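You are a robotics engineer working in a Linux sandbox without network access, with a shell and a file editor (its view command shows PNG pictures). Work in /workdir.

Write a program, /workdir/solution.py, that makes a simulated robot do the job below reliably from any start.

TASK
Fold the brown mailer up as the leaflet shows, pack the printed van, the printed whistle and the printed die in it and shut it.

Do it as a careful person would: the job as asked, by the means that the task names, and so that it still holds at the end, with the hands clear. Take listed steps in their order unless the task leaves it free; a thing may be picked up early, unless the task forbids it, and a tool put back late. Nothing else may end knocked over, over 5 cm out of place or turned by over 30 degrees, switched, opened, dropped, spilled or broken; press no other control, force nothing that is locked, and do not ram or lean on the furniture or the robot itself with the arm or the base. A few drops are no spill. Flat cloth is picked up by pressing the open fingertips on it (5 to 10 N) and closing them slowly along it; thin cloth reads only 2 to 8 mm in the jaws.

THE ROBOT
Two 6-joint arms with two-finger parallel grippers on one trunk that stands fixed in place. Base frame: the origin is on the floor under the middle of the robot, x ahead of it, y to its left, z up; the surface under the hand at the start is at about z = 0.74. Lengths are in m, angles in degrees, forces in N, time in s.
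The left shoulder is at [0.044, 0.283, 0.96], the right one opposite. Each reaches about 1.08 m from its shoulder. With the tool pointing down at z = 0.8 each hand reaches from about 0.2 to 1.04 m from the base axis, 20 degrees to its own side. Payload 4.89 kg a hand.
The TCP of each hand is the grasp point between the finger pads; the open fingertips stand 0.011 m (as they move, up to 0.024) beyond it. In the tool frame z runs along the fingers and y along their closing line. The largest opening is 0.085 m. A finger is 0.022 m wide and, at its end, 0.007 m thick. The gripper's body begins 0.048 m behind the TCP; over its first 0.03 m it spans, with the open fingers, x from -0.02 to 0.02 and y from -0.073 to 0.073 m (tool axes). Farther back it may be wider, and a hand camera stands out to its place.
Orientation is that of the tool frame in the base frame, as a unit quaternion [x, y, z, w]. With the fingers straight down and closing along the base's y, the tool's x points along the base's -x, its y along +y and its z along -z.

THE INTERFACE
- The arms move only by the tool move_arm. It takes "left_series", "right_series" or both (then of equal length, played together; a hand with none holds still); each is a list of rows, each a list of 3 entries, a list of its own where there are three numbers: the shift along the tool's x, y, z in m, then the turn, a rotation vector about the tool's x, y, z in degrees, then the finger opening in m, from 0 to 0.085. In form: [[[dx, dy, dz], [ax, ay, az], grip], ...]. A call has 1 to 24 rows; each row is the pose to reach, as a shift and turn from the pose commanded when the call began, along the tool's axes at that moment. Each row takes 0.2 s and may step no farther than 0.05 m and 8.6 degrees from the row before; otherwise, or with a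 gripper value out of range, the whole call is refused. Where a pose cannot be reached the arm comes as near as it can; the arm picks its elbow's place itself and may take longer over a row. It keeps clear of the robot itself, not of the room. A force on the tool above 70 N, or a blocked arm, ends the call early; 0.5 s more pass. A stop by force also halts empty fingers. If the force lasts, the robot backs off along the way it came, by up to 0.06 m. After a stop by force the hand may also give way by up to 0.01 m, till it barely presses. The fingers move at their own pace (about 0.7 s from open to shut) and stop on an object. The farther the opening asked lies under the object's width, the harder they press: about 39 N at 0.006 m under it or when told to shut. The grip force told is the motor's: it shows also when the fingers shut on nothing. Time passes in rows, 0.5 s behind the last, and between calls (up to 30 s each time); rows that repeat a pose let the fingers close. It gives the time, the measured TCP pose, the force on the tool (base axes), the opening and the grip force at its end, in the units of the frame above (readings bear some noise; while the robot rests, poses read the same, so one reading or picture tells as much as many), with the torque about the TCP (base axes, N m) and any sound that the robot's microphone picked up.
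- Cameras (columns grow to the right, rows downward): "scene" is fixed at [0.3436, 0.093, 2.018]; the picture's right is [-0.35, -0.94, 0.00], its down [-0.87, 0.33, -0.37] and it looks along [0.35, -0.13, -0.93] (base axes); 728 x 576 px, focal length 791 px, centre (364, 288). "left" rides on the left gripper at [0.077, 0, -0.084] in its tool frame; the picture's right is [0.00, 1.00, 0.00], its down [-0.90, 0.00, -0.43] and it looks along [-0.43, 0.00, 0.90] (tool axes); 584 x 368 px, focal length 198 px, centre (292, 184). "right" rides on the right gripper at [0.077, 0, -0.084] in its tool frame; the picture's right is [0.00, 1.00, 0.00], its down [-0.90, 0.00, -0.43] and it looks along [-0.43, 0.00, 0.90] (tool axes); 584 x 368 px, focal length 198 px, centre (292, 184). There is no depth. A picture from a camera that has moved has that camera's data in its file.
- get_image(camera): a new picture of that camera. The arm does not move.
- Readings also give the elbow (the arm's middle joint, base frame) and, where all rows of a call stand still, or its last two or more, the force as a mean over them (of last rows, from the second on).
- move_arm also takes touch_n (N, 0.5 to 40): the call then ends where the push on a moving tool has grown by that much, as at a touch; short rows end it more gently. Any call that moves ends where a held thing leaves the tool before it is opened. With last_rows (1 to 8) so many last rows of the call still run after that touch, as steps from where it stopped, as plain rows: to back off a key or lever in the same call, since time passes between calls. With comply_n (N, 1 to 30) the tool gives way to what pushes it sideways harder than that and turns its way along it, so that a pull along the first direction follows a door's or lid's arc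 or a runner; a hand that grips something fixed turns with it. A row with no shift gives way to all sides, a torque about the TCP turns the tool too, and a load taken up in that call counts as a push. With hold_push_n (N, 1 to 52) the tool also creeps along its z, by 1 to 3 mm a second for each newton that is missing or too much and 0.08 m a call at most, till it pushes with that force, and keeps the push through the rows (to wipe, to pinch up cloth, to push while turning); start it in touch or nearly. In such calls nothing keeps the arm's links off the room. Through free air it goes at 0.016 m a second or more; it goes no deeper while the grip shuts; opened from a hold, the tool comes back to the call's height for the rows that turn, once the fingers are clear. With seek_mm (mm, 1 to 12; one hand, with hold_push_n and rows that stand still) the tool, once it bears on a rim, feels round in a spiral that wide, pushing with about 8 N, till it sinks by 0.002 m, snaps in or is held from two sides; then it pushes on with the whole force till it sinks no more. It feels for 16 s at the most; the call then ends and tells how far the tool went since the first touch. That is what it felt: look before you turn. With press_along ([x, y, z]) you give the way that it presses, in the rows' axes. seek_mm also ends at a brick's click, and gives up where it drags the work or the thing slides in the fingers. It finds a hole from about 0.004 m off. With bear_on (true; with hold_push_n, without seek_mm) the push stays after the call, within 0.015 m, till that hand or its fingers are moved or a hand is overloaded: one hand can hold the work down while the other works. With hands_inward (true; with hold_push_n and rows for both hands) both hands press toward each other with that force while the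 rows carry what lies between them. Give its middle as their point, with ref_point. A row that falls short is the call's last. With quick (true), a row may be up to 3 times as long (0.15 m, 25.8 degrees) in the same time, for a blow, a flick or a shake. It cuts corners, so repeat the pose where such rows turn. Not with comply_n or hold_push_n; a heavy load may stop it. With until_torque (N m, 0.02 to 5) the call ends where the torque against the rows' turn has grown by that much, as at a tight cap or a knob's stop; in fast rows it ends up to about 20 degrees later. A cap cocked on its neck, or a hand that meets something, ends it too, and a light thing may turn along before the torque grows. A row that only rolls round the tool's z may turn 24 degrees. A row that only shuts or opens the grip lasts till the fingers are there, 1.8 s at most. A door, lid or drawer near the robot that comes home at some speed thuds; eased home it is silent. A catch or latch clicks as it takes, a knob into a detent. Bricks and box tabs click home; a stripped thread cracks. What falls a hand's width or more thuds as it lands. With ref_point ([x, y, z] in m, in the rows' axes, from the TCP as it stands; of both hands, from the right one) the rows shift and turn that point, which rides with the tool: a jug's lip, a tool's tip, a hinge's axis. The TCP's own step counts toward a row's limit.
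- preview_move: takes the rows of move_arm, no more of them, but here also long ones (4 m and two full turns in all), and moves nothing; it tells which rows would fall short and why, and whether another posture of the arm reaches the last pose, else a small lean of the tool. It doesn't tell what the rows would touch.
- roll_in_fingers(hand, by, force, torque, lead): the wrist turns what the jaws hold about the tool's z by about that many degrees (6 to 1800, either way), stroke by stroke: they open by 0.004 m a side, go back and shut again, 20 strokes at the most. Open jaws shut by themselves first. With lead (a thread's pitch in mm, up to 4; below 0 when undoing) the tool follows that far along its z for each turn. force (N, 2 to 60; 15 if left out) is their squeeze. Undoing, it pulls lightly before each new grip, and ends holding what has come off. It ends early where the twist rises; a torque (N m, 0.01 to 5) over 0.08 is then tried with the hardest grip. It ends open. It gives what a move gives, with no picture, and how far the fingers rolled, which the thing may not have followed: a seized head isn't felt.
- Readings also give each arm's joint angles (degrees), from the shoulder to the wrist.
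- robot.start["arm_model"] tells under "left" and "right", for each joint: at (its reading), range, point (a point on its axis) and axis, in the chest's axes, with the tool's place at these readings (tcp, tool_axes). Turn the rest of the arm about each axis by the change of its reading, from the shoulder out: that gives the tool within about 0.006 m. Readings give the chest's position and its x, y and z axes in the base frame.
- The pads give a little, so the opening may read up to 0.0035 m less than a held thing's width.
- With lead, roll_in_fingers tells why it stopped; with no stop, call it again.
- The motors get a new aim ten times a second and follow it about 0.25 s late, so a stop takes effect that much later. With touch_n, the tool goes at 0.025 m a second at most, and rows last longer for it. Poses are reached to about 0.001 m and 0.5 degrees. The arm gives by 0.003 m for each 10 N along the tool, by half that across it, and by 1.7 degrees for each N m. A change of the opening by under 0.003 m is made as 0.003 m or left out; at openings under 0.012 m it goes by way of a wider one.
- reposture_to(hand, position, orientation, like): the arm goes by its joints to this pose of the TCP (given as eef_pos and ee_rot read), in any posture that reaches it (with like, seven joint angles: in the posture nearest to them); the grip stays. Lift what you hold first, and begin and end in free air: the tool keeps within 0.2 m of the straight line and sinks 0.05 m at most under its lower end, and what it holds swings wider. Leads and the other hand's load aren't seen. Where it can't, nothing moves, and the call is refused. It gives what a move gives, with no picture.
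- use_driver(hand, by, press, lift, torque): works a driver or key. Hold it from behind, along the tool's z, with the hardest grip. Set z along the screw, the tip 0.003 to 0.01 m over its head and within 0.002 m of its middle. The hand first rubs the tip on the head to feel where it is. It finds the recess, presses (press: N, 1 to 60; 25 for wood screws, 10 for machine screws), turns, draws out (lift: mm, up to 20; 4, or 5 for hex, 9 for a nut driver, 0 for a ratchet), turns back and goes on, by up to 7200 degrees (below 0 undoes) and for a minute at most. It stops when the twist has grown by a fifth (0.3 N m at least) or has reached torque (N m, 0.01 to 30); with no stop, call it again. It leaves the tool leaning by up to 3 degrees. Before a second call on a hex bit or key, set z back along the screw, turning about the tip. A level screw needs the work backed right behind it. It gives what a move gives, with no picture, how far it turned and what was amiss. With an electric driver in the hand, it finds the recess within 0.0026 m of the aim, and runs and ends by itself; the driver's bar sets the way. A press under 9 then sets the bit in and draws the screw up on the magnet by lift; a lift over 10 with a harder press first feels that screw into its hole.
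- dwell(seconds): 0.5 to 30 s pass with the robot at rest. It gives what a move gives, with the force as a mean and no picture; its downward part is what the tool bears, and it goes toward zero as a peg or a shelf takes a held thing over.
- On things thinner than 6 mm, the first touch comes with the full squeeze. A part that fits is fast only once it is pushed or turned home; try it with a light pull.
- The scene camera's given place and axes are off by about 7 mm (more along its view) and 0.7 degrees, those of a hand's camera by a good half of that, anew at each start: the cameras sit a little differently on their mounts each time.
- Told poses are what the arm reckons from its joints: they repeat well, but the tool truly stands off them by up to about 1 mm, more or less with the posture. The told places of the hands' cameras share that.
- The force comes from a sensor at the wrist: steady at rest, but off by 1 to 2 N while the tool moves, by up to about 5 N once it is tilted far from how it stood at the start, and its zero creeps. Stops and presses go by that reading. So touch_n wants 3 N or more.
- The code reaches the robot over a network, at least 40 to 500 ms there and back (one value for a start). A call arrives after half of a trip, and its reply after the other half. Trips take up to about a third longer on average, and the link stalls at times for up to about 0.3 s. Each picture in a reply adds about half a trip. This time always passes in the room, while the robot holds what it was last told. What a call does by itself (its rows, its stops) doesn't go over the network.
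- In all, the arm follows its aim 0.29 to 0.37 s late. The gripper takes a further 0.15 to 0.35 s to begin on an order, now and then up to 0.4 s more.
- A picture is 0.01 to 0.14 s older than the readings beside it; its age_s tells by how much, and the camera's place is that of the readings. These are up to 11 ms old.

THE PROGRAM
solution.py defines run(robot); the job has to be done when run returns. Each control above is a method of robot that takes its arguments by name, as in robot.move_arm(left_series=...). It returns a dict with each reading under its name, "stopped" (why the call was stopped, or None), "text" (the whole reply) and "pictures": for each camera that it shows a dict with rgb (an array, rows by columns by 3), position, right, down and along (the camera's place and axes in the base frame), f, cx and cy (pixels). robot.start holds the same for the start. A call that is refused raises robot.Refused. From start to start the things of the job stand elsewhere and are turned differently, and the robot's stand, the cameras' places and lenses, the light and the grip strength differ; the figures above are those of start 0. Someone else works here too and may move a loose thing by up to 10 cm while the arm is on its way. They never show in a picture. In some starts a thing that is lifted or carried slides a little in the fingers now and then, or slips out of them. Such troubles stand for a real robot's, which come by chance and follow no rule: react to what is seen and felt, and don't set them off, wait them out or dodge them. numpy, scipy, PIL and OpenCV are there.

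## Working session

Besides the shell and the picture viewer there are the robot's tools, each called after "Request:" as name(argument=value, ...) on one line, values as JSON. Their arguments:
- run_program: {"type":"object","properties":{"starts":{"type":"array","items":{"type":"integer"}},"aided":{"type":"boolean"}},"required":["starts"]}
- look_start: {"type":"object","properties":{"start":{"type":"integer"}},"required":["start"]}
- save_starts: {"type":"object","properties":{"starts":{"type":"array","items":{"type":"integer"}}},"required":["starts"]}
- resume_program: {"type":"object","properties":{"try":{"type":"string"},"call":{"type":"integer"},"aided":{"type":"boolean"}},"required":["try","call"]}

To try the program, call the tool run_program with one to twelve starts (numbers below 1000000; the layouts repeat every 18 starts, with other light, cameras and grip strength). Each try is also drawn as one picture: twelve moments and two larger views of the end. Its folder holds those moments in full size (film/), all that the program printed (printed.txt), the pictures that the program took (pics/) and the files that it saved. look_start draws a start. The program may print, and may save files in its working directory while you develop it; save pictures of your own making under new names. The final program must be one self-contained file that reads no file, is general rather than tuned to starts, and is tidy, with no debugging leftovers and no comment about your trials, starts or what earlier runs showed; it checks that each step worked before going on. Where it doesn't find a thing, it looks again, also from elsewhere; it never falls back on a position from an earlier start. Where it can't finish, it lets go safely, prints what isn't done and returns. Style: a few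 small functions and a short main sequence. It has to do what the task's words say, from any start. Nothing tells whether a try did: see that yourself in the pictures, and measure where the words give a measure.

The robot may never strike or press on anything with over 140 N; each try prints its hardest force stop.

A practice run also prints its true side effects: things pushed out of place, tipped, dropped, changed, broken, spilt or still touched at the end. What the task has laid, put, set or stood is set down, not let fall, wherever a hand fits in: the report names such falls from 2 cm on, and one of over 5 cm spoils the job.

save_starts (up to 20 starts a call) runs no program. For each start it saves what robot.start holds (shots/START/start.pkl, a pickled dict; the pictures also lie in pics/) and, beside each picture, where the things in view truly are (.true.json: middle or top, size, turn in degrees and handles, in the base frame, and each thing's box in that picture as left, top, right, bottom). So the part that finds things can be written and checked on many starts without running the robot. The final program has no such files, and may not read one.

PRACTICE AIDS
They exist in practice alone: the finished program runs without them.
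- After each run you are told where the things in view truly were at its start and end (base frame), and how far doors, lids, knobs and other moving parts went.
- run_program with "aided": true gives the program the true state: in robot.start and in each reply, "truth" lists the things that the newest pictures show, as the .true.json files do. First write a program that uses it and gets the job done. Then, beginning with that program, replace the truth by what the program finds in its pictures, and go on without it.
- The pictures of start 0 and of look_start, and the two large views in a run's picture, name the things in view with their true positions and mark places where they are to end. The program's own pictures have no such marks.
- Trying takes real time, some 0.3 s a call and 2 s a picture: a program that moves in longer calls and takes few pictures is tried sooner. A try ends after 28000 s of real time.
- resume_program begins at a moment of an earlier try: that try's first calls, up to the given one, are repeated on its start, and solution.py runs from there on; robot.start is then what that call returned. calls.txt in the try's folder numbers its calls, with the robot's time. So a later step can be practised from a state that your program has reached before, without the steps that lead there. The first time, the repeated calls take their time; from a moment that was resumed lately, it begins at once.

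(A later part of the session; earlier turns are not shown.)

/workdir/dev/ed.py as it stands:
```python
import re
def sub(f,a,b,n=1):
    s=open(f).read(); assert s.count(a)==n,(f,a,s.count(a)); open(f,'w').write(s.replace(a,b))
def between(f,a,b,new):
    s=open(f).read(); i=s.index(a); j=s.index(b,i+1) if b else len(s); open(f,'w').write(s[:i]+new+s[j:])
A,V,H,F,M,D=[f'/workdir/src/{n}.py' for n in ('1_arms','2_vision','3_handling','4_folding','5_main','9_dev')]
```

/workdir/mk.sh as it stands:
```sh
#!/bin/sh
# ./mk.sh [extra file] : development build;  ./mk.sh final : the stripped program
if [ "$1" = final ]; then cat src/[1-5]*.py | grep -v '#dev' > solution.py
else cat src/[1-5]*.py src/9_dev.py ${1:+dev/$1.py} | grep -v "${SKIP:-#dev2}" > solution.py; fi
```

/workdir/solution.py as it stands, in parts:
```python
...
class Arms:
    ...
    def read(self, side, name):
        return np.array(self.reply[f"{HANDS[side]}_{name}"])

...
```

```bash
cd /workdir && cat src/5_main.py
```

```text
# ---------------------------------------------------------------- the job

def each_side(name, angle):
    return {(name, side): angle for side in HANDS}


def side_wall(side):
    return {("outer", side): 90, ("top", side): 90, ("inner", side): 90, "front": 88, "back": 88}


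# Each step of the leaflet: its name, what does it, on which side, and the angles at which it leaves the creases.
# The first of these creases is the one that tells whether the step worked.
FOLDING = [
    ("raising the back wall", fold_back_wall, 1, {"back": 85, "lid": -4, "tuck": 5, **each_side("back ear", -35)}),
    ("raising the front wall", fold_front_wall, 1, {"front": 84, **each_side("front ear", -35)}),
    ("folding the right back ear", partial(fold_ear, end=1), 1, {("back ear", 1): 90, "back": 80}),
    ("folding the right front ear", partial(fold_ear, end=-1), 1, {("front ear", 1): 90, "front": 76}),
    ("folding the left back ear", partial(fold_ear, end=1), -1, {("back ear", -1): 90, "back": 70}),
    ("folding the left front ear", partial(fold_ear, end=-1), -1, {("front ear", -1): 90}),
    ("squaring the walls", square_walls, 1, {"front": 85, "back": 83, "lid": -8}),
    ("raising the right wall", raise_side_flap, 1, {("outer", 1): 44, ("inner", 1): 20}),
    ("rolling the right wall over", fold_side, 1, side_wall(1)),
    ("raising the left wall", raise_side_flap, -1, {("outer", -1): 44, ("inner", -1): 20}),
    ("rolling the left wall over", fold_side, -1, side_wall(-1)),
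]
SHUTTING = [
    ("folding the right wing", fold_wing, 1, {("wing", 1): 92, "lid": 0}),
    ("folding the left wing", fold_wing, -1, {("wing", -1): 92, "lid": 0}),
    ("folding the tuck flap", fold_tuck, 1, {"tuck": 60, "lid": -7}),
    ("shutting the lid", shut_lid, 1, {"lid": 90, "tuck": 89}),
]


def work_through(arms, box, folds, steps):
    """Does each step, and again until the pictures show its crease as it should be and any tab has clicked."""
    for name, step, side, result in steps:
        before, folds, clicks, crease = folds, {**folds, **result}, arms.clicks, next(iter(result))
        halfway = {key: (before.get(key, 0) + angle) / 2 for key, angle in folds.items()}
        for repeats in range(4):
            log("==", name)  #dev
            trusted = attempt(arms, name, step, box.seen_from(side)) or repeats > 0
            box, seen, _ = inspect(arms, box, [folds, halfway, before])
            latched = step is not fold_side or arms.clicks > clicks
            if trusted and latched and abs(seen.get(crease, 0) - folds[crease]) < 20:
                break
        else:
            raise Failed(f"{name} did not work")
    return box, folds


def pack(arms, box, folds):
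    """Puts the items in one by one, until the pictures show them all inside."""
    for _ in range(9):
        box, _, views = inspect(arms, box, [folds])
        name = next((name for name in ITEMS if not lies_inside(views, box, name)), None)
        if name is None:
            return box
        found = look_for(arms, name, box, views)
        attempt(arms, f"packing the {name}", put, name, found, partial(route_into, arms, box, name))
    raise Failed(f"the {name} could not be packed")


def run(robot):
    arms = Arms(robot)
    to_do = ["folding the mailer up", "packing it", "shutting it"]
    try:
        box, folds = work_through(arms, bring_to_edge(arms), {}, FOLDING)
        to_do.pop(0)
        box = pack(arms, box, folds)
        to_do.pop(0)
        work_through(arms, box, folds, SHUTTING)
        log("DONE")  #dev
    except Failed as trouble:
        log("FAILED", arms.n, trouble); arms.views("scene", "left", "right")  #dev
        arms.withdraw()
        print(f"Not done: {', '.join(to_do)} ({trouble}).")
```

```bash
cd /workdir && cat src/1_arms.py
```

```text
"""Folds the brown mailer up, packs the van, the whistle and the die in it and shuts it.

Lengths are in mm and angles in degrees, in the table frame: x to the robot's right, y ahead, z up from the table.
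A way (waypoint) is [tip x, y, z, lean toward x, lean toward y, spin about the fingers, finger gap]. A side is 1 for
right and -1 for left. Card springs back, so each flap is folded far enough past square to come to rest upright.
"""
import re
from collections import namedtuple
from contextlib import suppress
from functools import partial

import cv2
import numpy as np
from numpy.lib.stride_tricks import sliding_window_view
from scipy.ndimage import map_coordinates
from scipy.optimize import least_squares
from scipy.spatial.transform import Rotation

X, Y, Z = np.eye(3)
HANDS = {1: "right", -1: "left"}
TO_BASE = np.column_stack([-Y, X, Z])
TABLE = np.array([0, 0, 0.74])


class Failed(Exception):
    """A step did not work."""


# ---------------------------------------------------------------- geometry

def sin(angle):
    return np.sin(np.radians(angle))


def cos(angle):
    return np.cos(np.radians(angle))


def wrap(angle, period=360):
    return (angle + period / 2) % period - period / 2


def rot(vector):
    return Rotation.from_rotvec(np.array(vector, float), degrees=True).as_matrix()


def rotvec(R):
    return Rotation.from_matrix(R).as_rotvec(degrees=True)


def tool_axes(lean, spin):
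    """With no lean and no spin the fingers point down and close along x, and the camera is on the robot's side."""
    return rot([-lean[1], lean[0], 0]) @ rot(spin * Z) @ np.column_stack([-Y, -X, -Z])


def finger_length(gap):
    """How far the fingertips stand beyond the TCP."""
    return 57.15 * np.sqrt(1 - (gap / 114.3 - 0.106) ** 2) - 32.6


def tool_pose(way):
    R = tool_axes(way[3:5], way[5])
    return way[:3] - finger_length(way[6]) * R[:, 2], R


def shifted(way, shift):
    return way + np.r_[shift, 0, 0, 0, 0]


def within_reach(side, way):
    """The way, leaning back toward the robot as far as the arm's reach demands, and cut short where that ends."""
    length = 251 + finger_length(way[6])
    wrist_x = side * (way[0] + length * sin(way[3]))
    wrist_y = 965 - (430 - wrist_x) ** 2 / 1700 - 0.19 * way[2]
    y = min(way[1], wrist_y + 0.65 * length)
    return np.r_[way[0], y, way[2:4], min(way[4], np.degrees(np.arcsin(min((wrist_y - y) / length, 1)))), way[5:]]


def above_table(side, way):
    """The way, raised so that its height is that of the fingertips' lowest corner."""
    way = within_reach(side, way)
    R = tool_axes(way[3:5], way[5])
    return shifted(way, (11 * abs(R[2, 0]) + (way[6] / 2 + 4) * abs(R[2, 1])) * Z)


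class Place:
    """A frame that lies on the table. With side -1 it is mirrored, so that one move serves either hand."""

    def __init__(self, x=0, y=0, turn=0, side=1):
        self.origin, self.turn, self.side = np.array([x, y, 0.0]), turn, side
        self.R = rot(turn * Z) @ np.diag([side, 1, 1])

    def point(self, local):
        return self.origin + np.asarray(local, float) @ self.R.T

    def local(self, point):
        return (point - self.origin) @ self.R

    def seen_from(self, side):
        return Place(*self.origin[:2], self.turn, side)

    def way(self, tip, lean=(0, 0), spin=0, gap=0):
        return np.r_[self.point(tip), self.R[:2, :2] @ lean, self.side * spin + self.turn, gap]


# ---------------------------------------------------------------- the robot

class Arms:
    """Moves the hands through ways, and keeps what is known of the cameras' errors."""

    def __init__(self, robot):
        self.robot, self.reply, self.clicks = robot, robot.start, 0
        self.n, self.T = 0, {}; note(self, robot.start)  #dev
        self.aim = {side: self.measured(side, min(self.gap(side), 85)) for side in HANDS}
        self.errors = {camera: np.zeros(6) for camera in ("scene", "left", "right")}

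    def listen(self, reply):
        self.clicks += len(re.findall("heard:.*click", reply["text"]))
        return reply

    def read(self, side, name):
        return np.array(self.reply[f"{HANDS[side]}_{name}"])

    def force(self, side):
        return self.read(side, "wrist_force") @ TO_BASE

    def gap(self, side):
        return 1000 * self.read(side, "grip_width")

    def holds(self, side):
        return self.read(side, "gripper_force") > 3

    def measured(self, side, gap):
        R = TO_BASE.T @ Rotation.from_quat(self.read(side, "ee_rot")).as_matrix()
        tip = 1000 * (self.read(side, "eef_pos") - TABLE) @ TO_BASE + finger_length(gap) * R[:, 2]
        slant = np.hypot(*R[:2, 2]) + 1e-9
        lean = -R[:2, 2] / slant * np.degrees(np.arctan2(slant, -R[2, 2]))
        joints = self.read(side, "joint angles")
        about = side * (joints[0] - joints[-1])
        return np.r_[tip, lean, about + wrap(-rotvec(tool_axes(lean, 0).T @ R)[2] - about), gap]

    def path(self, side, ways, step):
        """The ways, with more between them so that no row is too long."""
        path, last = [], self.aim[side]
        for way in (within_reach(side, way) for way in ways):
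            change = way - last
            angle = np.linalg.norm(change[3:5]) + abs(change[5])
            count = int(max((np.linalg.norm(change[:3]) + 0.45 * angle) / step, angle / 7, abs(change[6]) / 20)) + 1
            path += [last + change * (k + 1) / count for k in range(count)]
            last = way
        return path

    def rows(self, side, path):
        p0, R0 = tool_pose(self.aim[side])
        return [[((p - p0) @ R0 / 1000).tolist(), rotvec(R0.T @ R).tolist(), float(np.clip(way[6], 0, 85)) / 1000]
                for way, (p, R) in zip(path, map(tool_pose, path))]

    def move(self, ways, step=35, rest=0, carrying=False, **options):
        """Moves hands together, each through its ways. True if a touch, or losing the load, ended the move."""
        paths = {side: self.path(side, ways[side], step) for side in ways}
        count = max(map(len, paths.values())) + rest
        paths = {side: (path + path[-1:] * count)[:count] for side, path in paths.items()}
        for first in range(0, count, 24):
            parts = {side: path[first:first + 24] for side, path in paths.items()}
            series = {f"{HANDS[side]}_series": self.rows(side, part) for side, part in parts.items()}
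            try:
                self.reply = self.listen(self.robot.move_arm(**series, **options))
            except self.robot.Refused as refusal:
                raise Failed(f"a move was refused: {refusal}") from refusal
            self.n += 1; text(self)  #dev
            stopped, short = self.reply["stopped"], "short by" in self.reply["text"]
            for side, part in parts.items():
                self.aim[side] = self.measured(side, part[-1][6]) if stopped or short else part[-1]
            if stopped:
                self.keep_pressing(HANDS.keys() - parts.keys())
            if stopped and "left the tool" in stopped and not carrying:
                done = first + int(re.search(r"row (\d+)", stopped).group(1))
                log("   resumed after", stopped[:60])  #dev
                return self.move({side: path[max(0, done - 2):] for side, path in paths.items()}, step, **options)
            if stopped and ("left the tool" in stopped or "touch_n" in options):
                return True
            if stopped or short:
                raise Failed(stopped or "a pose is out of reach")
        return False

    def keep_pressing(self, sides):
        """A stop slackens the idle hand as well; this takes it back to its aim."""
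        for side in sides:
            aim, self.aim[side] = self.aim[side], self.measured(side, self.aim[side][6])
            if np.linalg.norm(aim[:3] - self.aim[side][:3]) > 2:
                self.go(side, aim, step=4, rest=1)

    def go(self, side, *ways, **options):
        return self.move({side: ways}, **options)

    def shift(self, side, shift, **options):
        return self.go(side, shifted(self.aim[side], shift), **options)

    def touch(self, side, depth):
        if not self.shift(side, -depth * Z, touch_n=4):
            raise Failed(f"the {HANDS[side]} hand found nothing under it")

    def press(self, side, direction, force, zero, reach=20):
        """Goes on along a direction, in small steps, till the hand presses with that force. False if it never does."""
        start = self.aim[side]
        for _ in range(20):
            missing = force + (self.force(side) - zero) @ direction
            log("   missing", round(missing, 1), np.round(self.force(side) - zero, 1), np.round(self.measured(side, 0)[:3], 1))  #dev2
            if abs(missing) < 1.5 or (self.aim[side] - start)[:3] @ direction > reach:
                break
            self.shift(side, 0.33 * missing * direction, rest=2)
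        return missing < 3

    def hold(self, side, force):
        """Bears down on what lies under the fingertips, till the hand is moved again."""
        zero = self.force(side)
        self.touch(side, 25)
        if not self.press(side, -Z, force, zero):
            raise Failed(f"the {HANDS[side]} hand got no hold")

    def withdraw(self):
        """Lets go and draws both hands straight back from whatever they were doing."""
        for side in HANDS:
            with suppress(Failed):
                way = self.measured(side, min(self.gap(side) + 10, 85))
                self.go(side, way, way, shifted(way, -max(90, 170 - way[2]) * tool_pose(way)[1][:, 2]), step=15)

    def views(self, *cameras):
        return [View(camera, self.listen(self.robot.get_image(camera=camera))["pictures"][camera], self.errors[camera])
                for camera in cameras]


def attempt(arms, name, step, *arguments):
    """Whether the step ran through without trouble; after trouble the hands are drawn back."""
    try:
        step(arms, *arguments)
        return True
    except Failed as trouble:
        log("TROUBLE", arms.n, trouble)  #dev
        print(f"Trouble in {name}: {trouble}")
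        arms.withdraw()
        return False
```

```bash
cd /workdir && cat src/3_handling.py
```

```text
# ---------------------------------------------------------------- looking

STATION_X = 20


def step_back(arms, box):
    """Takes both hands to where their cameras see the mailer and they don't hide it from the scene camera."""
    arms.move({side: [box.seen_from(side).way((190, -90, 170), (10, -10))] for side in HANDS}, rest=1)
    return arms.views("scene", "left", "right")


def find_blank(arms, station):
    """The flat blank's place; the cameras are set right by its outline, seen from two sides."""
    for _ in range(3):
        views = step_back(arms, station)
        box = fit_mailer(views[:1], search_mailer(views[0], {}, range(-180, 180, 5)), {}, calibrate=True)[0]
        box, _, hits = fit_mailer(views, box, {}, calibrate=True)
        report(arms, "blank", box, {}, hits.mean(), views)  #dev
        if hits.mean() > 0.55:
            return box, views
        station = Place(STATION_X, station.origin[1] - 60)
    raise Failed("the flat mailer was not found")


def calibrate(arms, box, views):
    """The blank's place, made more exact by two close views from behind."""
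    arms.move({side: [box.seen_from(side).way((150, 100, 100), (0, 0), 150)] for side in HANDS}, rest=1)
    box, _, hits = fit_mailer(views + arms.views("left", "right"), box, {}, calibrate=True)
    report(arms, "calibrated", box, {}, hits.mean()); log("   errors", {k: v.round(2).tolist() for k, v in arms.errors.items()})  #dev
    if hits.mean() < 0.5:
        raise Failed("the cameras disagree about the mailer's place")
    return box


def inspect(arms, box, states):
    """The mailer's place and creases, and the views that show them."""
    for shift in ((0, 0), (0, -40), (0, 40)):
        views = step_back(arms, Place(*(box.origin[:2] + shift), box.turn))
        found = recognise(views, box, states)
        if found:
            report(arms, "", *found, 1)  #dev
            return (*found, views)
    raise Failed("the mailer is not to be seen in any shape that it should have")


def look_for(arms, name, station, views):
    """The item's place and grip point, from the views at hand, or else from new ones at several places."""
    for shift in (None, (0, 0), (0, 200), (150, 200), (-150, 200)):
        for view in step_back(arms, Place(*(station.origin[:2] + shift))) if shift else views:
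            found = find_item(view, name)
            if found:
                return found
    raise Failed(f"the {name} was not found")


# ---------------------------------------------------------------- the items

def grip_way(side, item, point, gap, height=0):
    """The fingers either side of the item, as near to the table as their lean allows."""
    return above_table(side, np.r_[point[:2], height + 2.5, -np.clip(point[0] / 4 - 90, 0, 20), -12, item.turn, gap])


def slant(way):
    """The sine of the angle by which the fingers' closing line is off level."""
    return abs(tool_pose(way)[1][2, 1])


def hover(arms, side, name, item, point):
    """Comes down over the item, looking again on the way. Returns its place and grip point, or None if it is gone."""
    arms.go(side, shifted(arms.aim[side], 70 * Z), grip_way(side, item, point, 52, 230))
    for height in (110, 45, 45, 45):
        arms.go(side, grip_way(side, item, point, 52, height), rest=1)
        found = find_item(arms.views(HANDS[side])[0], name)
        log("   over", name, height, found and (found[0].origin.round(1), round(found[0].turn), round(find_item.last, 1)), truth(arms, name))  #dev
        if not found:
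            return None
        moved, turn = np.linalg.norm(found[1] - point), item.turn
        item, point = found
        item = Place(*item.origin[:2], turn + wrap(item.turn - turn, 90 if name == "die" else 180))
        if height < 100 and moved < 8:
            break
    return item, point


def release(arms, side, width):
    """Opens the fingers; wider where they slant, as the item could tip and jam between them."""
    way = arms.aim[side]
    arms.go(side, np.r_[shifted(way, (0.5 + 12 * slant(way)) * Z)[:6], width + 10 + 50 * slant(way)], rest=3)


def grip(arms, side, name, item, point, gap=52):
    """Whether the fingers, coming down that far apart, got hold of the item."""
    arms.go(side, *[grip_way(side, item, point, gap, height) for height in (45, 24)])
    low = grip_way(side, item, point, gap)
    arms.go(side, low, touch_n=6)
    short = arms.aim[side][2] - low[2]
    if short > 5:
        return False
    arms.go(side, *[grip_way(side, item, point, gap - 19, short - sink) for sink in (0, ITEMS[name].sink)], rest=1)
    show(arms, side, "sunk")  #dev
    arms.go(side, np.r_[arms.aim[side][:6], 9], rest=4)
    show(arms, side, "gripped")  #dev
    if arms.gap(side) > 13:
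        return True
    release(arms, side, 23)
    return False


def carry(arms, side, ways):
    """Carries what the hand holds through the ways and sets it down where they end, or where the hand is stopped."""
    shut, width = arms.aim[side][6], arms.gap(side)
    with suppress(Failed):
        arms.go(side, shifted(arms.aim[side], 42 * Z), *[np.r_[way[:6], shut] for way in ways], carrying=True, rest=1)
    show(arms, side, "carried")  #dev
    if arms.holds(side):
        arms.shift(side, -(arms.aim[side][2] + 2) * Z, touch_n=3, carrying=True)
        show(arms, side, "down")  #dev
        release(arms, side, width)
        show(arms, side, "released")  #dev


def fetch_nearer(arms, side, name, item):
    """Takes a far item with level fingers, whichever way it lies, and draws it a hand's width nearer."""
    lean = grip_way(side, item, item.origin, 52)[3:5]
    level = Place(turn=-np.degrees(np.arctan(lean[0] / lean[1])))
    log("   fetching", name, level.turn)  #dev
    if grip(arms, side, name, level, item.origin, 82):
        width = arms.gap(side)
        arms.shift(side, np.r_[90 * lean / np.hypot(*lean), 5], step=15, rest=1)
        release(arms, side, width)


def put(arms, name, found, route):
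    """Takes the item along route(side, offset), where the offset is from the grip to the item's middle."""
    side = 1 if found[1][0] > 0 else -1
    log("   seen", name, found[0].origin.round(), round(found[0].turn))  #dev
    found = hover(arms, side, name, *found)
    if found and slant(grip_way(side, *found, 52)) > 0.36:
        fetch_nearer(arms, side, name, found[0])
    elif found and grip(arms, side, name, *found):
        carry(arms, side, route(side, -found[0].local(found[1])))
    clear = shifted(arms.aim[side], (100 - arms.aim[side][2]) * np.array([*sin(arms.aim[side][3:5]), 1]))
    arms.go(side, clear, shifted(clear, 130 * Z))


def distance_to(mask):
    return CELL * cv2.distanceTransform(np.uint8(mask == 0), cv2.DIST_L2, 5)


def bare_table(view):
    """The cells of the map round which the view shows nothing but table."""
    light = sample(view.logs[..., 1], view.pixels(MAP))
    light = np.nan_to_num(light - np.nanmedian(light[90:180, 60:240]), nan=-9)
    edges = cv2.morphologyEx(light, cv2.MORPH_GRADIENT, np.ones((3, 3))) > 0.3
    return distance_to(edges | (np.abs(light) > 0.7)) > 60


def free_spot(views, room, near, station):
    """The nearest bare spot, on the same side of the table, that is out of the blank's way."""
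    x, y = MAP[..., 0], MAP[..., 1] - station.origin[1]
    handy = (-350 < x) & (x < 400) & (x * np.sign(near[0]) > 100) & (y > 20) & (y < 310)
    spots = MAP[handy & (room > 80) & np.any([bare_table(view) for view in views], axis=0)]
    if not len(spots):
        raise Failed("there is no free spot on the table")
    return spots[np.linalg.norm(spots - near, axis=1).argmin()]


def route_to(arms, spot, side, _offset):
    """Low over the table to the spot, with the hand turned as it is."""
    return [np.r_[spot[:2], height, arms.aim[side][3:]] for height in (50, 20)]


def clear_way(arms, course, views):
    """Puts one item aside that lies in the blank's way. False if none does."""
    room = distance_to(covered(place.point(corners) for place in course[::3] for corners in panel_corners({})))
    for name in ITEMS:
        found = look_for(arms, name, course[-1], views)
        if room[tuple(cells(found[0].origin)[::-1])] < 40 + ITEMS[name].length / 3:
            spot = free_spot(views, room, found[1], course[-1])
            log("park", name, found[0].origin.round(), spot)  #dev
            attempt(arms, f"moving the {name} aside", put, name, found, partial(route_to, arms, spot))
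            return True
    return False


PACKED = {"van": ((22, 16), -14), "whistle": ((-22, 14), -14), "die": ((8, -27), 0)}


def route_into(arms, box, name, side, offset):
    """Low over the table to the mailer's side, over its wall and down inside."""
    spot, lean = PACKED[name]
    grip = np.r_[spot, 0] - offset
    behind = np.clip(box.local(arms.aim[side][:3])[1], -15, 220)
    outside = [(side * 215, behind, 50), (side * 170, -15, 50), (side * 150, -15, 95), (grip[0], -10, 95)]
    inside = [(grip[0], grip[1] + (z - 24) * sin(lean), z) for z in (70, 24)]
    return [box.way(tip, (0, -12)) for tip in outside] + [box.way(tip, (0, lean)) for tip in inside]


# ---------------------------------------------------------------- bringing the blank to the table's edge

# Where the right hand may press on the blank, on an ear or an outer wall; the left hand presses opposite.
PRESS_SPOTS = np.array([(side * x, y, 0) for side in HANDS for x, y in ((120, 0), (102, 78), (102, -78))])


def course_to(box, station):
    """The places that the blank passes: to the middle of the table, round, and on to the station."""
    via = station.point(min(85, 1.4 * abs(box.turn)) * Y)[:2]
    stops = np.array([(*box.origin[:2], box.turn), (*via, box.turn), (*via, np.clip(box.turn, -60, 60)),
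                      (*station.origin[:2], 0)])
    poses = [np.linspace(a, b, int(np.abs((b - a) / (3, 3, 1.3)).max()) + 2)[1:] for a, b in zip(stops, stops[1:])]
    return [box] + [Place(*pose) for pose in np.vstack(poses)]


def slide(arms, course):
    """Wipes the blank along the course with both hands, as far as they stay side by side and over the table."""
    def stretch(spot):
        spans = [place.R @ spot for place in course]
        return np.argmin([x > 0.5 * abs(y) and place.origin[1] - abs(y) > course[-1].origin[1] - 40
                          for place, (x, y, _) in zip(course, spans)] + [False])

    def ways(places, *heights):
        spin = -(course[0].turn + course[-1].turn) / 2
        return {side: [above_table(side, place.way(side * spot + height * Z, spin=spin))
                       for place in places for height in heights] for side in HANDS}

    spot = max(PRESS_SPOTS, key=stretch)
    course = course[:stretch(spot)]
    arms.move(ways(course[:1], 110), rest=1)
    box, _, hits = fit_mailer(arms.views("left", "right"), course[0], {})
    report(arms, "hover", box, {}, hits.mean())  #dev
    if hits.mean() > 0.4 and np.linalg.norm(box.point(spot) - course[0].point(spot)) < 12:
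        arms.move(ways(course[:1], 25))
        if not arms.move(ways(course[:1], 6), touch_n=8):
            arms.move(ways(course[:1], 3, 0.5, -2, -2))
            show(arms, 1, "pressing"); show(arms, -1, "pressing")  #dev
            arms.move(ways(course, -2), rest=2)
            show(arms, 1, "slid"); show(arms, -1, "slid")  #dev
    arms.move({side: [shifted(arms.aim[side], height * Z) for height in (9, 100)] for side in HANDS})


def bring_to_edge(arms):
    """Lays the blank with its front wall over the table's edge, with the items out of its way."""
    box, views = find_blank(arms, Place(STATION_X, 645))
    station = Place(STATION_X, table_edge(views[0]) + 60)
    log("edge", station.origin[1] - 60)  #dev
    for _ in range(16):
        course = course_to(box, station)
        if not clear_way(arms, course, views):
            if np.abs((box.origin - station.origin) / (12, 5, 1)).max() < 1 and abs(box.turn) < 2:
                return calibrate(arms, box, views)
            attempt(arms, "sliding the mailer", slide, course)
        box, views = find_blank(arms, station)
    raise Failed("the mailer could not be brought to the table's edge")
```

```bash
cd /workdir && cat src/2_vision.py
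```

```text
# ---------------------------------------------------------------- the mailer's shape

def symmetric(half):
    return np.array(half + [(-x, y) for x, y in half[::-1]])


def pair(name, parent, x, outline):
    return {(name, side): ((parent, side) if parent in ("outer", "top") else parent, side * x * X, -side * Y,
                           np.array(outline) * (side, 1)) for side in HANDS}


# Each panel of the flat blank, from the middle of its floor with the lid toward +y:
# the panel that it hangs on, a point on that crease, the crease's axis, and its outline.
PANELS = {
    "floor": (None, 0 * X, X, symmetric([(83.3, -51.5), (83.3, 51.5)])),
    "front": ("floor", -51.5 * Y, -X, symmetric([(80, -108.5), (80, -51.5)])),
    "back": ("floor", 51.5 * Y, X, symmetric([(80, 51.5), (80, 109.5)])),
    "lid": ("back", 109.5 * Y, X, symmetric([(72, 109.5), (72, 209)])),
    "tuck": ("lid", 209 * Y, X, symmetric([(67, 209), (67, 245), (61.5, 255.5), (50, 260.5)])),
    **pair("front ear", "front", 80, [(80, -54.5), (127, -55.5), (127, -91), (101, -105), (80, -107)]),
    **pair("back ear", "back", 80, [(80, 54.5), (127, 55.5), (127, 92), (101, 106), (80, 108)]),
    **pair("outer", "floor", 83.3, [(83.3, -53), (141.3, -53), (141.3, 53), (83.3, 53)]),
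    **pair("top", "outer", 141.3, [(141.3, -51), (148.1, -51), (148.1, 51), (141.3, 51)]),
    **pair("inner", "top", 148.1, [(148.1, -49), (204.5, -46), (204.5, 46), (148.1, 49)]),
    **pair("wing", "lid", 72, [(72, 111.5), (85, 116), (100, 128), (120, 153), (120, 186), (72, 202)]),
}


def panel_corners(folds):
    """The corners of both faces of each panel, for the given angles of the creases."""
    frames, corners = {None: (np.eye(3), 1.5 * Z)}, []
    for name, (parent, point, axis, outline) in PANELS.items():
        (R0, t0), R = frames[parent], rot(axis * folds.get(name, 0))
        R, t = frames[name] = R0 @ R, t0 + R0 @ (point - R @ point)
        corners.append(np.array([(x, y, z) for z in (-1.5, 1.5) for x, y in outline]) @ R.T + t)
    return corners


# ---------------------------------------------------------------- seeing

CELL = 4
MAP = np.stack(np.broadcast_arrays(np.arange(-560, 640, CELL), np.arange(280, 1360, CELL)[:, None], 0), -1)
CAMERA_SPREAD = {camera: share * np.array([5, 5, 9, 0.6, 0.6, 0.6])
                 for camera, share in (("scene", 1), ("left", 0.6), ("right", 0.6))}
# An item's strongest colour channel, by how much that leads, its size, how far from its middle it is thickest, and
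# how far the fingers sink before they shut, so that both fingertips of a leaning hand reach a low item's sides.
Item = namedtuple("Item", "channel lead length width height bulge sink")
ITEMS = {
    "van": Item(2, 0.15, 53, 23, 20, 0, 0),
    "whistle": Item(0, 0.7, 59, 22, 17, 12, 5),
    "die": Item(1, 0.12, 20, 20, 20, 0, 0),
}


class View:
    """One picture. Its error is how the camera truly sits on its mount: a shift and a turn in the camera's axes."""

    def __init__(self, camera, picture, error):
        self.camera, self.error, self.f = camera, error, picture["f"]
        self.eye = 1000 * (np.array(picture["position"]) - TABLE) @ TO_BASE
        self.axes = TO_BASE.T @ np.column_stack([picture[axis] for axis in ("right", "down", "along")])
        self.centre = np.array([picture["cx"], picture["cy"]]) - 0.5
        self.logs = np.log(cv2.GaussianBlur(np.float32(picture["rgb"]), (0, 0), 0.7) + 8)
        self.brown = self.logs @ np.float32([2, -1, -1])

    def pixels(self, points):
        seen = ((points - self.eye) @ self.axes - self.error[:3]) @ rot(self.error[3:])
        return self.centre + self.f * seen[..., :2] / np.maximum(seen[..., 2:], 20)

    def points(self, pixels, height):
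        eye = self.eye + self.axes @ self.error[:3]
        rays = np.c_[(pixels - self.centre) / self.f, np.ones(len(pixels))] @ (self.axes @ rot(self.error[3:])).T
        return eye + rays * (height - eye[2]) / np.minimum(rays[:, 2:], -0.01)


def sample(image, pixels):
    return map_coordinates(image, [pixels[..., 1], pixels[..., 0]], order=1, cval=np.nan)


def cells(points):
    return np.int32(np.round((points - MAP[0, 0])[..., :2] / CELL))


def covered(panels):
    """The cells of the table's map that lie under the given panels."""
    mask = np.zeros(MAP.shape[:2], np.uint8)
    for corners in panels:
        cv2.fillConvexPoly(mask, cv2.convexHull(cells(corners)), 1)
    return mask


def table_edge(view):
    """How far ahead the table begins: where the dark floor gives way to it."""
    ahead = np.arange(450.0, 760)
    strip = np.stack(np.broadcast_arrays(MAP[0, 60:220, 0], ahead[:, None], 0), -1)
    light = sample(view.logs[..., 1], view.pixels(strip))
    rise = np.clip(np.nan_to_num(light[6:] - light[:-6]), -1, 1).mean(1)
    if rise.max() < 0.1:
        raise Failed("the table's edge is not to be seen")
    return ahead[3 + np.convolve(rise, np.ones(5), "same").argmax()]


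def search_mailer(view, folds, turns):
    """The rough place of the mailer: where its shape is brownest against a rim round it."""
    brown = sample(view.brown, view.pixels(MAP))
    brown = np.float32(np.clip(np.nan_to_num(brown - np.nanmedian(brown[80:200, 80:250])), -0.1, 0.6))
    found, panels = [], panel_corners(folds)
    for turn in turns:
        trial = Place(*MAP[100, 140, :2], turn)
        shape = covered(view.points(view.pixels(trial.point(corners)), 0) for corners in panels)[20:181, 60:221]
        rim = cv2.dilate(shape, np.ones((11, 11))) - shape
        kernel = np.float32(shape / shape.sum() - rim / rim.sum())
        _, score, _, (column, row) = cv2.minMaxLoc(cv2.filter2D(brown, -1, kernel, borderType=cv2.BORDER_CONSTANT))
        found.append((score, *MAP[row, column, :2], turn))
    return Place(*max(found)[1:])


def silhouette(view, panels):
    """Spots along the outline that the panels show in a view: weights on the corners, pixels and outward normals."""
    cover, spots, first = np.zeros(view.brown.shape, np.float32), [], 0
    corners = np.vstack(panels)
    pixels = view.pixels(corners)
    for panel in panels:
        hull = first + cv2.convexHull(np.float32(pixels[first:first + len(panel)]), returnPoints=False)[:, 0]
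        cv2.fillConvexPoly(cover, np.int32(pixels[hull] * 8), 1, shift=3)
        for a, b in zip(hull, np.roll(hull, -1)):
            edge, count = pixels[b] - pixels[a], int(np.linalg.norm(corners[b] - corners[a]) / 6)
            for share in (np.arange(count) + 0.5) / max(count, 1):
                weights = np.zeros(len(corners))
                weights[[a, b]] = 1 - share, share
                spots.append((weights, np.array([edge[1], -edge[0]]) / (np.linalg.norm(edge) + 1e-9)))
        first += len(panel)
    weights, normals = map(np.array, zip(*spots))
    pixels = view.pixels(weights @ corners)
    free = np.flatnonzero(sample(cover, pixels + 3 * normals) + sample(cover, pixels + 5 * normals) == 0)
    apart = free[np.unique(pixels[free] // 5, axis=0, return_index=True)[1]]
    return weights[apart], pixels[apart], normals[apart]


def card_edges(view, pixels, normals, search):
    """How far out along each normal the brown of the card ends; nan where no such edge shows."""
    steps = np.arange(-search - 2, search + 2.1, 0.5)
    profiles = sample(view.brown, pixels[:, None] + steps[:, None] * normals[:, None])
    drop = np.nan_to_num(sliding_window_view(profiles, 9, axis=1) @ np.array([1, 2, 2, 1, 0, -1, -2, -2, -1]) / 6)
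    best = np.clip(drop.argmax(1), 1, drop.shape[1] - 2)
    before, peak, after = (drop[np.arange(len(drop)), best + k] for k in (-1, 0, 1))
    offset = steps[best + 4] + 0.25 * (after - before) / np.maximum(2 * peak - before - after, 1e-6)
    return np.where((peak > 0.12) & (peak >= np.maximum(before, after)), offset, np.nan)


def fit_mailer(views, box, folds, loose=(), calibrate=False):
    """Fits the mailer's place, its loose creases and, if asked, the cameras' errors to the outlines in the views.

    Returns the place, the creases' angles and, for each spot of the outline, whether it was found where the fit has it.
    """
    errors = {view.camera: view.error for view in views} if calibrate else {}
    known = np.r_[box.origin[:2], box.turn, [folds[name] for name in loose]]
    prior = np.r_[known, np.zeros(6 * len(errors))]
    spread = np.concatenate([[100] * 3, [15] * len(loose)] + [CAMERA_SPREAD[camera] for camera in errors])

    def panels(x):
        for error, value in zip(errors.values(), x[len(known):].reshape(-1, 6)):
            error[:] = value
        return [Place(*x[:3]).point(corners) for corners in panel_corners({**folds, **dict(zip(loose, x[3:]))})]

    def misses(x):
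        corners = np.vstack(panels(x))
        return np.concatenate([((view.pixels(weights @ corners) - pixels) * normals).sum(1) - found
                               for view, (weights, pixels, normals), found in zip(views, spots, edges)])

    def costs(x):
        miss = np.nan_to_num(misses(x)) / (search / 4)
        return np.r_[search / 6 * np.sign(miss) * np.sqrt(np.log1p(miss ** 2)), (x - prior) / spread]

    x = np.concatenate([known, *errors.values()])
    for search in (14, 9, 6, 4, 3):
        spots = [silhouette(view, panels(x)) for view in views]
        edges = [card_edges(view, pixels, normals, search) for view, (_, pixels, normals) in zip(views, spots)]
        x = least_squares(costs, x, x_scale=np.minimum(spread, 3), max_nfev=8).x
    hits = np.abs(np.nan_to_num(misses(x), nan=9)) < 2
    fit_mailer.last = spots, misses(x)  #dev
    return Place(x[0], x[1], wrap(x[2])), {**folds, **dict(zip(loose, x[3:]))}, hits


def recognise(views, box, states):
    """The mailer's place and creases that fit best, starting from each of the states; the first is the likeliest."""
    def fit(guess, folds, likely):
        place, creases, hits = fit_mailer(views, guess, folds, list(folds))
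        return hits.sum() - (~hits).sum() + 12 * likely, hits.mean(), place, creases

    fits = [fit(guess, folds, folds is states[0]) for folds in states
            for guess in (box, search_mailer(views[0], folds, box.turn + np.arange(-45, 46, 5)))]
    *_, place, creases = max(fits, key=lambda entry: entry[0])
    telling = {name: angle for name, angle in states[0].items() if angle != states[-1].get(name)}
    fits.append(fit(place, {**creases, **telling}, True))
    log("   fits", [round(float(f[1]), 2) for f in fits], [int(f[0]) for f in fits])  #dev
    _, match, place, creases = max(fits, key=lambda entry: entry[0])
    return (place, creases) if match > 0.58 else None


def item_blobs(view, name):
    channel, lead, *_ = ITEMS[name]
    mask = np.uint8(view.logs[..., channel] - np.delete(view.logs, channel, 2).max(2) > lead)
    mask = cv2.morphologyEx(mask, cv2.MORPH_CLOSE, np.ones((3, 3)))
    blobs, _ = cv2.findContours(mask, cv2.RETR_EXTERNAL, cv2.CHAIN_APPROX_NONE)
    return [blob for blob in blobs if cv2.contourArea(blob) > 25]


def lies_inside(views, box, name):
    """Whether a view shows the item between the mailer's walls."""
    spots = [box.local(view.points(blob[:, 0], 15)).mean(0) for view in views for blob in item_blobs(view, name)]
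    log("   inside?", name, [s[:2].round().tolist() for s in spots if abs(s[0]) < 120 and abs(s[1]) < 90])  #dev
    return any(abs(x) < 70 and abs(y) < 48 for x, y, _ in spots)


def find_item(view, name):
    """The item's place, with y along its length, and the point to grip it by; None if the view does not show it."""
    length, width, height, bulge = ITEMS[name][2:6]
    found = []
    for blob in item_blobs(view, name):
        foot, top = (cv2.convexHull(np.float32(view.points(blob[:, 0], z)[:, :2])) for z in (3, height - 3))
        area, footprint = cv2.intersectConvexConvex(foot, top)
        if area > 100:
            (x, y), sides, turn = cv2.minAreaRect(footprint)
            miss = abs(max(sides) - length) / 2 + abs(min(sides) - width)
            if miss < 16 and -450 < x < 560 and 580 < y < 1150:
                turn = wrap(turn + 90 * (sides[0] > sides[1]), 180 if length > width else 90)
                found.append((miss, Place(x, y, turn), blob))
    if not found:
        return None
    _, place, blob = min(found, key=lambda entry: entry[0])
    find_item.last = _  #dev
    filled = cv2.drawContours(np.zeros(view.brown.shape, np.uint8), [blob], 0, 1, -1)
    bulk = cv2.moments(cv2.distanceTransform(filled, cv2.DIST_L2, 5) ** 12)
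    thickest = view.points(np.array([[bulk["m10"], bulk["m01"]]]) / bulk["m00"], height / 2)[0]
    return place, place.point(np.clip(place.local(thickest)[1], -bulge, bulge) * Y)
```

```bash
cd /workdir && cat src/4_folding.py
```

```text
# ---------------------------------------------------------------- folding

def pushing(point, normal, lean, spin):
    """Where the shut fingertips stand when their foremost edge is on the face through the point."""
    R = tool_axes(lean, spin)
    return point + normal * (1.5 + 11 * abs(normal @ R[:, 0]) + 4.5 * abs(normal @ R[:, 1]))


def wall_way(box, end, x, angle, lean, spin=0):
    """The shut fingers behind the front (end -1) or back (end 1) wall, which stands at the angle."""
    along, normal = end * Y * cos(angle) + Z * sin(angle), end * Y * sin(angle) - Z * cos(angle)
    fingers = tool_axes(lean, spin)[:, 2]
    overhang = max(0, 12 * (normal @ fingers) / max(0.3, abs(along @ fingers)))
    return box.way(pushing((x, end * 51.5, 1.5) + 45 * along, normal, lean, spin) + overhang * normal, lean, spin)


def feel_table(arms, side, spot):
    """Sets the fingertips just clear of the table."""
    spot = within_reach(side, shifted(spot, 40 * Z))
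    arms.go(side, spot, shifted(spot, -28 * Z))
    arms.touch(side, 20)
    arms.go(side, shifted(arms.aim[side], 3 * Z), shifted(arms.aim[side], 0.2 * Z), rest=2)


def press_edge(arms, side, outward, radius, force):
    """Presses the fingers' side on a flap's edge, so that it follows them up.

    Returns the way round the crease at that radius, by angle and by how much nearer to the crease and lower it runs.
    """
    if not arms.press(side, -outward, force, arms.force(side), 28):
        raise Failed("the flap's edge was not felt")
    start = arms.aim[side]
    return lambda angle, nearer=0, lower=0: shifted(
        start, ((radius - nearer) * cos(angle) - radius) * outward + ((radius - nearer) * sin(angle) - lower) * Z)


def let_go(arms, side, *ways):
    arms.go(side, shifted(arms.aim[side], 8 * Z), shifted(arms.aim[side], 22 * Z), *ways)


def raise_lid(arms, box):
    """Lifts the lid by the tuck flap's edge, takes it again from lower down and slides down its back."""
    feel_table(arms, 1, box.way((30, 276, 0), spin=170))
    level = arms.aim[1][2] - 11 * sin(-arms.aim[1][4])
    arc = press_edge(arms, 1, box.R @ Y, 151, 8)
    arms.go(1, *[arc(a, a / 40) for a in (1, 2, 4, 7, *range(10, 35, 3))], rest=1)
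    show(arms, 1, "raised", "scene")  #dev
    if arms.force(1) @ box.R @ Y < 3:
        raise Failed("the lid slipped off the fingers")
    arms.go(1, arc(28), arc(21, -3), arc(12, -8), arc(3, -8), arc(3, -2), rest=1)
    arms.go(1, *[arc(a, 1, 16) for a in range(10, 91, 4)],
            *[box.way((30, y, z), spin=170) for y, z in ((70, 125), (45, 105))])
    show(arms, 1, "up", "scene")  #dev
    arms.go(1, *[box.way((30, y, z), spin=170) for y, z in ((90, 45), (126, 15), (126, level))], step=12, rest=2)
    show(arms, 1, "root", "scene")  #dev


def fold_back_wall(arms, box):
    """The left hand holds the floor down; the right one raises the lid, then the back wall, and folds that over."""
    def behind(angle, lean, spin):
        return wall_way(box, 1, 30, angle, lean, spin)

    arms.move({-1: [box.way((-100, -60, 110), (-20, -40)), *[box.way((15, -28, z), (-20, -52)) for z in (60, 20)]],
               1: [box.way((60, 200, 80), spin=90)]})
    arms.hold(-1, 22)
    show(arms, -1, "hold")  #dev
    raise_lid(arms, box)
    arc = press_edge(arms, 1, box.R @ Y, 59, 10)
    arms.go(1, *[arc(a, min(a / 25, 2), max(0, a - 45) / 3) for a in (2, 4, 7, *range(10, 91, 4))], rest=1)
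    show(arms, 1, "90", "scene")  #dev
    arms.go(1, *[behind(a, (np.interp(a, [90, 120], [0, 10]), 0), 170) for a in np.linspace(100, 180, 18)], rest=2)
    show(arms, 1, "top", "scene")  #dev
    arms.go(1, *[behind(a, (10, np.interp(a, [70, 110, 150], [30, 20, 0])), 165) for a in np.linspace(180, 70, 18)],
            box.way((100, 140, 60), (25, 20), 150), box.way((220, 100, 150), (10, 0), 120))
    let_go(arms, -1, box.way((-60, -60, 120), (-20, -10)))


def fold_front_wall(arms, box):
    """The right hand comes up under the front wall, which overhangs the table, and folds it over."""
    def behind(angle):
        return wall_way(box, -1, 25, angle, (20, np.interp(angle, [90, 160], [-45, -30])))

    arms.move({-1: [box.way(tip, (-26, -8)) for tip in ((-60, 0, 120), (0, 20, 70), (0, 20, 15))],
               1: [box.way((30, -150, z), (20, -45)) for z in (60, -20)]})
    arms.hold(-1, 20)
    show(arms, -1, "hold")  #dev
    arms.go(1, *map(behind, np.linspace(-15, 177, 37)), rest=2)
    show(arms, 1, "top", "scene")  #dev
    arms.go(1, *map(behind, np.linspace(177, 65, 18)), box.way((100, -120, 100), (10, -20)))
    let_go(arms, -1, box.way((0, 0, 70), (-26, -8)), box.way((-100, -20, 130), (-10, -10)))


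def hold_floor(arms, box, spot=(-10, -7), spin=-45, force=18):
    """The hand across from box.side stands on the mailer's floor."""
    arms.go(-box.side, *[box.way((*spot, z), (-14, 0), spin) for z in (130, 15)])
    arms.hold(-box.side, force)
    show(arms, -box.side, "hold")  #dev


def leave_floor(arms, box):
    let_go(arms, -box.side, shifted(arms.aim[-box.side], 105 * Z), box.way((-150, -60, 170), (-10, -10)))


def ear_way(box, end, angle):
    """The shut fingers low behind an ear that stands at the angle to its wall."""
    along, normal = np.array([cos(angle), -end * sin(angle), 0]), np.array([sin(angle), end * cos(angle), 0])
    poses = {1: [(40, 15, 90), (40, 10, 90), (35, 0, 90), (25, -12, 70), (20, -25, 30), (12, -28, 0)],
             -1: [(10, -20, 0), (15, -20, 0), (22, -15, 0), (25, -5, 0), (20, 5, 0), (10, 12, 0)]}[end]
    *lean, spin = (np.interp(angle, [-60, 0, 45, 90, 130, 175], values) for values in zip(*poses))
    point = (80, end * 53, 15) + along * np.interp(angle, [20, 60], [39, 34])
    return box.way(pushing(point, normal, lean, spin), lean, spin)


def fold_ear(arms, box, end):
    """Sweeps the front (end -1) or back (end 1) ear inward."""
    side, first, spin = box.side, ear_way(box, end, -60), 45 + 45 * end
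    hold_floor(arms, box, (-20, -5), -60, 15)
    arms.go(side, box.way((175, end * 70, 80), (30, 0), spin), shifted(first, box.R @ (22, end * 30, 30)), first,
            step=25)
    arms.go(side, *[ear_way(box, end, a) for a in np.linspace(-50, 172, 24)], rest=2)
    show(arms, side, "top", "scene")  #dev
    arms.go(side, *[ear_way(box, end, a) for a in np.linspace(172, 60, 12)],
            box.way((140, end * 20, 50), (30, 0), spin), box.way((180, -40, 150), (10, -10)))
    leave_floor(arms, box)


def square_walls(arms, box):
    """Folding the ears pushes the walls outward; this stands them up again."""
    hold_floor(arms, box)
    angles = (50, 60, 70, 80, 90, 94, 94, 94, 70, 50)
    back = [box.way((190, 120, 110), (20, 15)), box.way((60, 125, 50), (15, 28))]
    front = box.way((150, -100, 110), (15, -10))
    arms.go(box.side, *back, *[wall_way(box, 1, 45, a, (15, 28)) for a in angles], *back[::-1])
    arms.go(box.side, front, *[wall_way(box, -1, 45, a, (15, -20)) for a in angles], front)
    leave_floor(arms, box)


def raise_side_flap(arms, box):
    """Lifts the side flap by its edge, then pushes it up from behind till the outer wall stands."""
    def behind(angle):
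        radius = np.interp(angle, [10, 35, 100], [119, 110, 104])
        tip = 92.3 + radius * cos(angle), -10, max(6, radius * sin(angle) - 14)
        return box.way(tip, (np.interp(angle, [10, 60], [15, 25]), 0), 90)

    side = box.side
    hold_floor(arms, box)
    feel_table(arms, side, box.way((220, -22, 0), spin=90))
    arc = press_edge(arms, side, box.R @ X, 60, 8)
    arms.go(side, *[arc(a, a / 30) for a in (2, 5, *range(10, 51, 5))], rest=1)
    show(arms, side, "raised", "scene")  #dev
    arms.go(side, arc(40), arc(30, -4), arc(20, -10), box.way((220, -10, 12), (15, 0), 90))
    arms.go(side, *map(behind, range(10, 111, 5)), rest=1)
    arms.go(side, *map(behind, range(100, 49, -10)), box.way((185, -10, 75), (25, 0), 90),
            box.way((190, -40, 150), (15, -10)))
    leave_floor(arms, box)


def on_inner_wall(box, angle):
    """The shut fingers on the inner wall, folded down by the angle. At the end they rise to ease its tab in."""
    along, normal = -X * cos(angle) - Z * sin(angle), Z * cos(angle) - X * sin(angle)
    point = (76.8, -12, 61.5) + along * np.interp(angle, [20, 55, 65, 90], [42, 47, 47, 38])
    return box.way(pushing(point, normal, (-20, 0), -90), (-20, 0), -90)


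def astride_top(box, x, z, gap):
    """The leaning fingers astride the side wall's top, with the upper fingertip at x, z."""
    return box.way((x + gap / 2 * cos(50), -6, z - gap / 2 * sin(50)), (50, 0), 0, gap)


def seat_tab(arms, box, force, zero):
    """One hand works the inner wall up against the ears; the other then presses the wall's top down."""
    side, outward = box.side, box.R @ X
    arms.go(side, astride_top(box, 70, 58, 25), step=4, rest=1)
    arms.press(-side, outward, force, zero[-side], 30)
    arms.shift(-side, 6 * Z, step=3, rest=2)
    arms.press(-side, outward, force, zero[-side])
    show(arms, -side, "worked", "scene")  #dev
    arms.shift(-side, -6 * Z, step=3, rest=1)
    arms.press(-side, outward, 8, zero[-side])
    arms.press(side, -Z, 26, zero[side])
    show(arms, side, "pressed", "scene"); show(arms, -side, "pressed")  #dev


def fold_side(arms, box):
    """One hand stands the side wall up and folds its top; the other then sweeps the inner wall in till it clicks."""
    side, clicks = box.side, arms.clicks
    hold_floor(arms, box)
    arms.go(side, box.way((200, -10, 110), (30, 0)), astride_top(box, 165, 62, 32), rest=2)
    zero = {side: arms.force(side)}
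    over = (128, 62, 32), (100, 73, 32), (78, 75, 32), (67, 66, 32), (70, 58, 27), (72, 55, 22)
    arms.go(side, *[astride_top(box, *spot) for spot in over], step=15, rest=1)
    show(arms, side, "over", "scene")  #dev
    let_go(arms, -side, shifted(arms.aim[-side], 85 * Z), on_inner_wall(box, -10))
    zero[-side] = arms.force(-side)
    arms.go(-side, *[on_inner_wall(box, a) for a in range(0, 91, 5)], rest=1)
    show(arms, side, "rolled", "scene"); show(arms, -side, "rolled")  #dev
    for force in (13, 14, 16, 18, 18):
        seat_tab(arms, box, force, zero)
        if arms.clicks > clicks:
            break
    arms.press(-side, box.R @ X, 2, zero[-side])  # With less friction on the ears, the tab sinks all the way.
    show(arms, -side, "eased", "scene")  #dev
    arms.press(side, -Z, 30, zero[side])
    show(arms, side, "final", "scene")  #dev
    arms.go(side, astride_top(box, 72, 55, 25), step=4)
    arms.go(-side, *[on_inner_wall(box, a) for a in range(80, -31, -20)], box.way((-150, -60, 170), (-10, -10)))
    arms.go(side, astride_top(box, 70, 72, 40), astride_top(box, 110, 90, 32), box.way((170, -30, 130), (20, -10)))


# ---------------------------------------------------------------- the lid

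def wing_way(box, angle):
    """The shut fingers behind a wing that stands at the angle to the upright lid."""
    along, normal = np.array([cos(angle), -sin(angle), 0]), np.array([sin(angle), cos(angle), 0])
    leans = [(45, 10), (45, 8), (48, 0), (48, -15), (40, -30), (28, -40)]
    lean = [np.interp(angle, [-30, 0, 45, 90, 130, 180], values) for values in zip(*leans)]
    return box.way(pushing((72, 54, 118) + 36 * along, normal, lean, 0), lean)


def fold_wing(arms, box):
    """One hand holds the lid from above while the other folds the wing."""
    def over_lid(y, z, gap):
        return box.way((0, y, z), spin=-90, gap=gap)

    side, first = box.side, wing_way(box, -30)
    arms.go(-side, box.way((-100, 0, 235), spin=-45, gap=60), over_lid(66, 235, 60), over_lid(66, 190, 60),
            over_lid(54, 190, 40), over_lid(54, 146, 30), step=25)
    arms.go(-side, over_lid(54, 146, 0), rest=4)
    show(arms, -side, "pinched")  #dev
    arms.go(side, box.way((170, 40, 130), (35, 0)), shifted(first, box.R @ (40, 5, 0)), first)
    arms.go(side, *[wing_way(box, a) for a in np.linspace(-20, 177, 21)], rest=2)
    show(arms, side, "top", "scene")  #dev
    arms.go(side, *[wing_way(box, a) for a in np.linspace(177, 65, 12)], box.way((170, -40, 150), (20, -10)))
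    arms.go(-side, over_lid(54, 146, 30), over_lid(54, 235, 30), box.way((-170, -30, 235), (-10, -10)))


def lid_corner(lid):
    """Where the tuck flap joins the lid, when that is folded by the angle."""
    return np.array([0, 51.5 - 99.6 * sin(lid), 59.5 + 99.6 * cos(lid)])


def tuck_point(lid, tuck, distance):
    return lid_corner(lid) + distance * np.array([0, -sin(lid + tuck), cos(lid + tuck)])


def outer_face(lid, tuck, distance):
    return tuck_point(lid, tuck, distance) + 1.5 * np.array([0, cos(lid + tuck), sin(lid + tuck)])


def hold_wall(arms, box):
    """The left hand stands on the left wall, with its fingers apart so that the mailer cannot turn."""
    arms.go(-1, *[box.way((-86, 0, z), (-22, 0), -90, 62) for z in (130, 75)])
    arms.hold(-1, 20)
    show(arms, -1, "hold")  #dev


def fold_tuck(arms, box):
    """The right hand pinches the tuck flap and bends it forward."""
    def on_tuck(lid, tuck, distance=12, gap=0):
        return box.way(tuck_point(lid, tuck, distance), (0, -lid - tuck), 90, gap)

    hold_wall(arms, box)
    arms.go(1, box.way((100, 0, 235), spin=45, gap=50), box.way((0, 54, 235), spin=90, gap=50), on_tuck(0, 0, 30, 50),
            on_tuck(0, 0, gap=20), step=25)
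    arms.go(1, on_tuck(0, 0), rest=4)
    show(arms, 1, "pinched"); show(arms, -1, "holding")  #dev
    if arms.force(-1)[2] < 10:
        raise Failed("the left hand has lost its hold")
    arms.go(1, *[on_tuck(-0.3 * a, a) for a in range(10, 121, 10)], rest=2)
    show(arms, 1, "bent", "scene"); show(arms, -1, "holding")  #dev
    arms.go(1, *[on_tuck(5 - 0.3 * a, a) for a in range(110, 59, -10)], on_tuck(-13, 60, gap=30),
            on_tuck(-13, 60, 75, 30), box.way((170, -30, 235), (10, -10), 30))
    let_go(arms, -1)


def shut_lid(arms, box):
    """Brings the lid down, bending the tuck flap in between two fingertips, and presses it home with one of them."""
    def behind_lid(lid):
        return box.way(lid_corner(lid) + (0, -20, 4), (0, 25), 90, 50)

    def on_lid(lid, lean, gap):
        return box.way(outer_face(lid, 0, -28) + gap / 2 * np.array([0, -cos(lean), sin(lean)]), (0, lean), 90, gap)

    def over_corner(lid, tuck, distance=28):
        _, y, z = outer_face(lid, 0, -28) - outer_face(lid, tuck, distance)
        return on_lid(lid, -np.degrees(np.arctan2(z, y)), np.hypot(y, z))

    hold_wall(arms, box)
    arms.go(1, box.way((120, -20, 240), (0, -10), 60, 50), box.way((0, 20, 240), (0, -20), 90, 50),
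            box.way((0, 68, 205), (0, 15), 90, 50), *map(behind_lid, (-17, 0, 15)), over_corner(35, 68), rest=2)
    show(arms, 1, "35", "scene"); show(arms, -1, "holding")  #dev
    arms.go(1, over_corner(45, 80), over_corner(50, 105), over_corner(53, 125), step=15, rest=3)
    show(arms, 1, "53", "scene"); show(arms, -1, "holding")  #dev
    arms.go(1, over_corner(60, 125), over_corner(66, 123), over_corner(72, 118, 24), step=15, rest=2)
    show(arms, 1, "72", "scene")  #dev
    arms.go(1, on_lid(73, -15, 42), on_lid(76, -5, 55), on_lid(93, -5, 55), step=5, rest=3)
    show(arms, 1, "home", "scene"); show(arms, -1, "holding")  #dev
    arms.go(1, on_lid(55, -5, 55), box.way((150, -60, 170), (10, -10)))
    let_go(arms, -1)
```

```bash
cd /workdir && python - <<'E'
exec(open('/workdir/dev/ed.py').read())
sub(A,"wrist_y + 0.65 * length","wrist_y + 0.57 * length")
sub(M,"for _ in range(9):","for _ in range(12):")
E
./mk.sh final && grep -n "#dev\|log(\|show(\|truth\|report(" solution.py; awk 'length>120' solution.py | wc -l; python -c "import ast;ast.parse(open('solution.py').read())"; (python -m pyflakes solution.py 2>&1 | head); wc -l solution.py; grep -n "0.57\|range(12)" solution.py; cp solution.py /tmp/final_079.py; rm -rf /tmp/src_bak_079; cp -r src /tmp/src_bak_079
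python -c "
for s in (152659,163713,174768,185804,196859,207905,218962,230017,241073,252110,263164,274227): print(s,s%18)"
```

```text
302:        self.logs = np.log(cv2.GaussianBlur(np.float32(picture["rgb"]), (0, 0), 0.7) + 8)
0
python3.13: No module named pyflakes
1058 solution.py
75:    y = min(way[1], wrist_y + 0.57 * length)
1037:    for _ in range(12):
152659 1
163713 3
174768 6
185804 8
196859 11
207905 5
218962 10
230017 13
241073 17
252110 2
263164 4
274227 15
```

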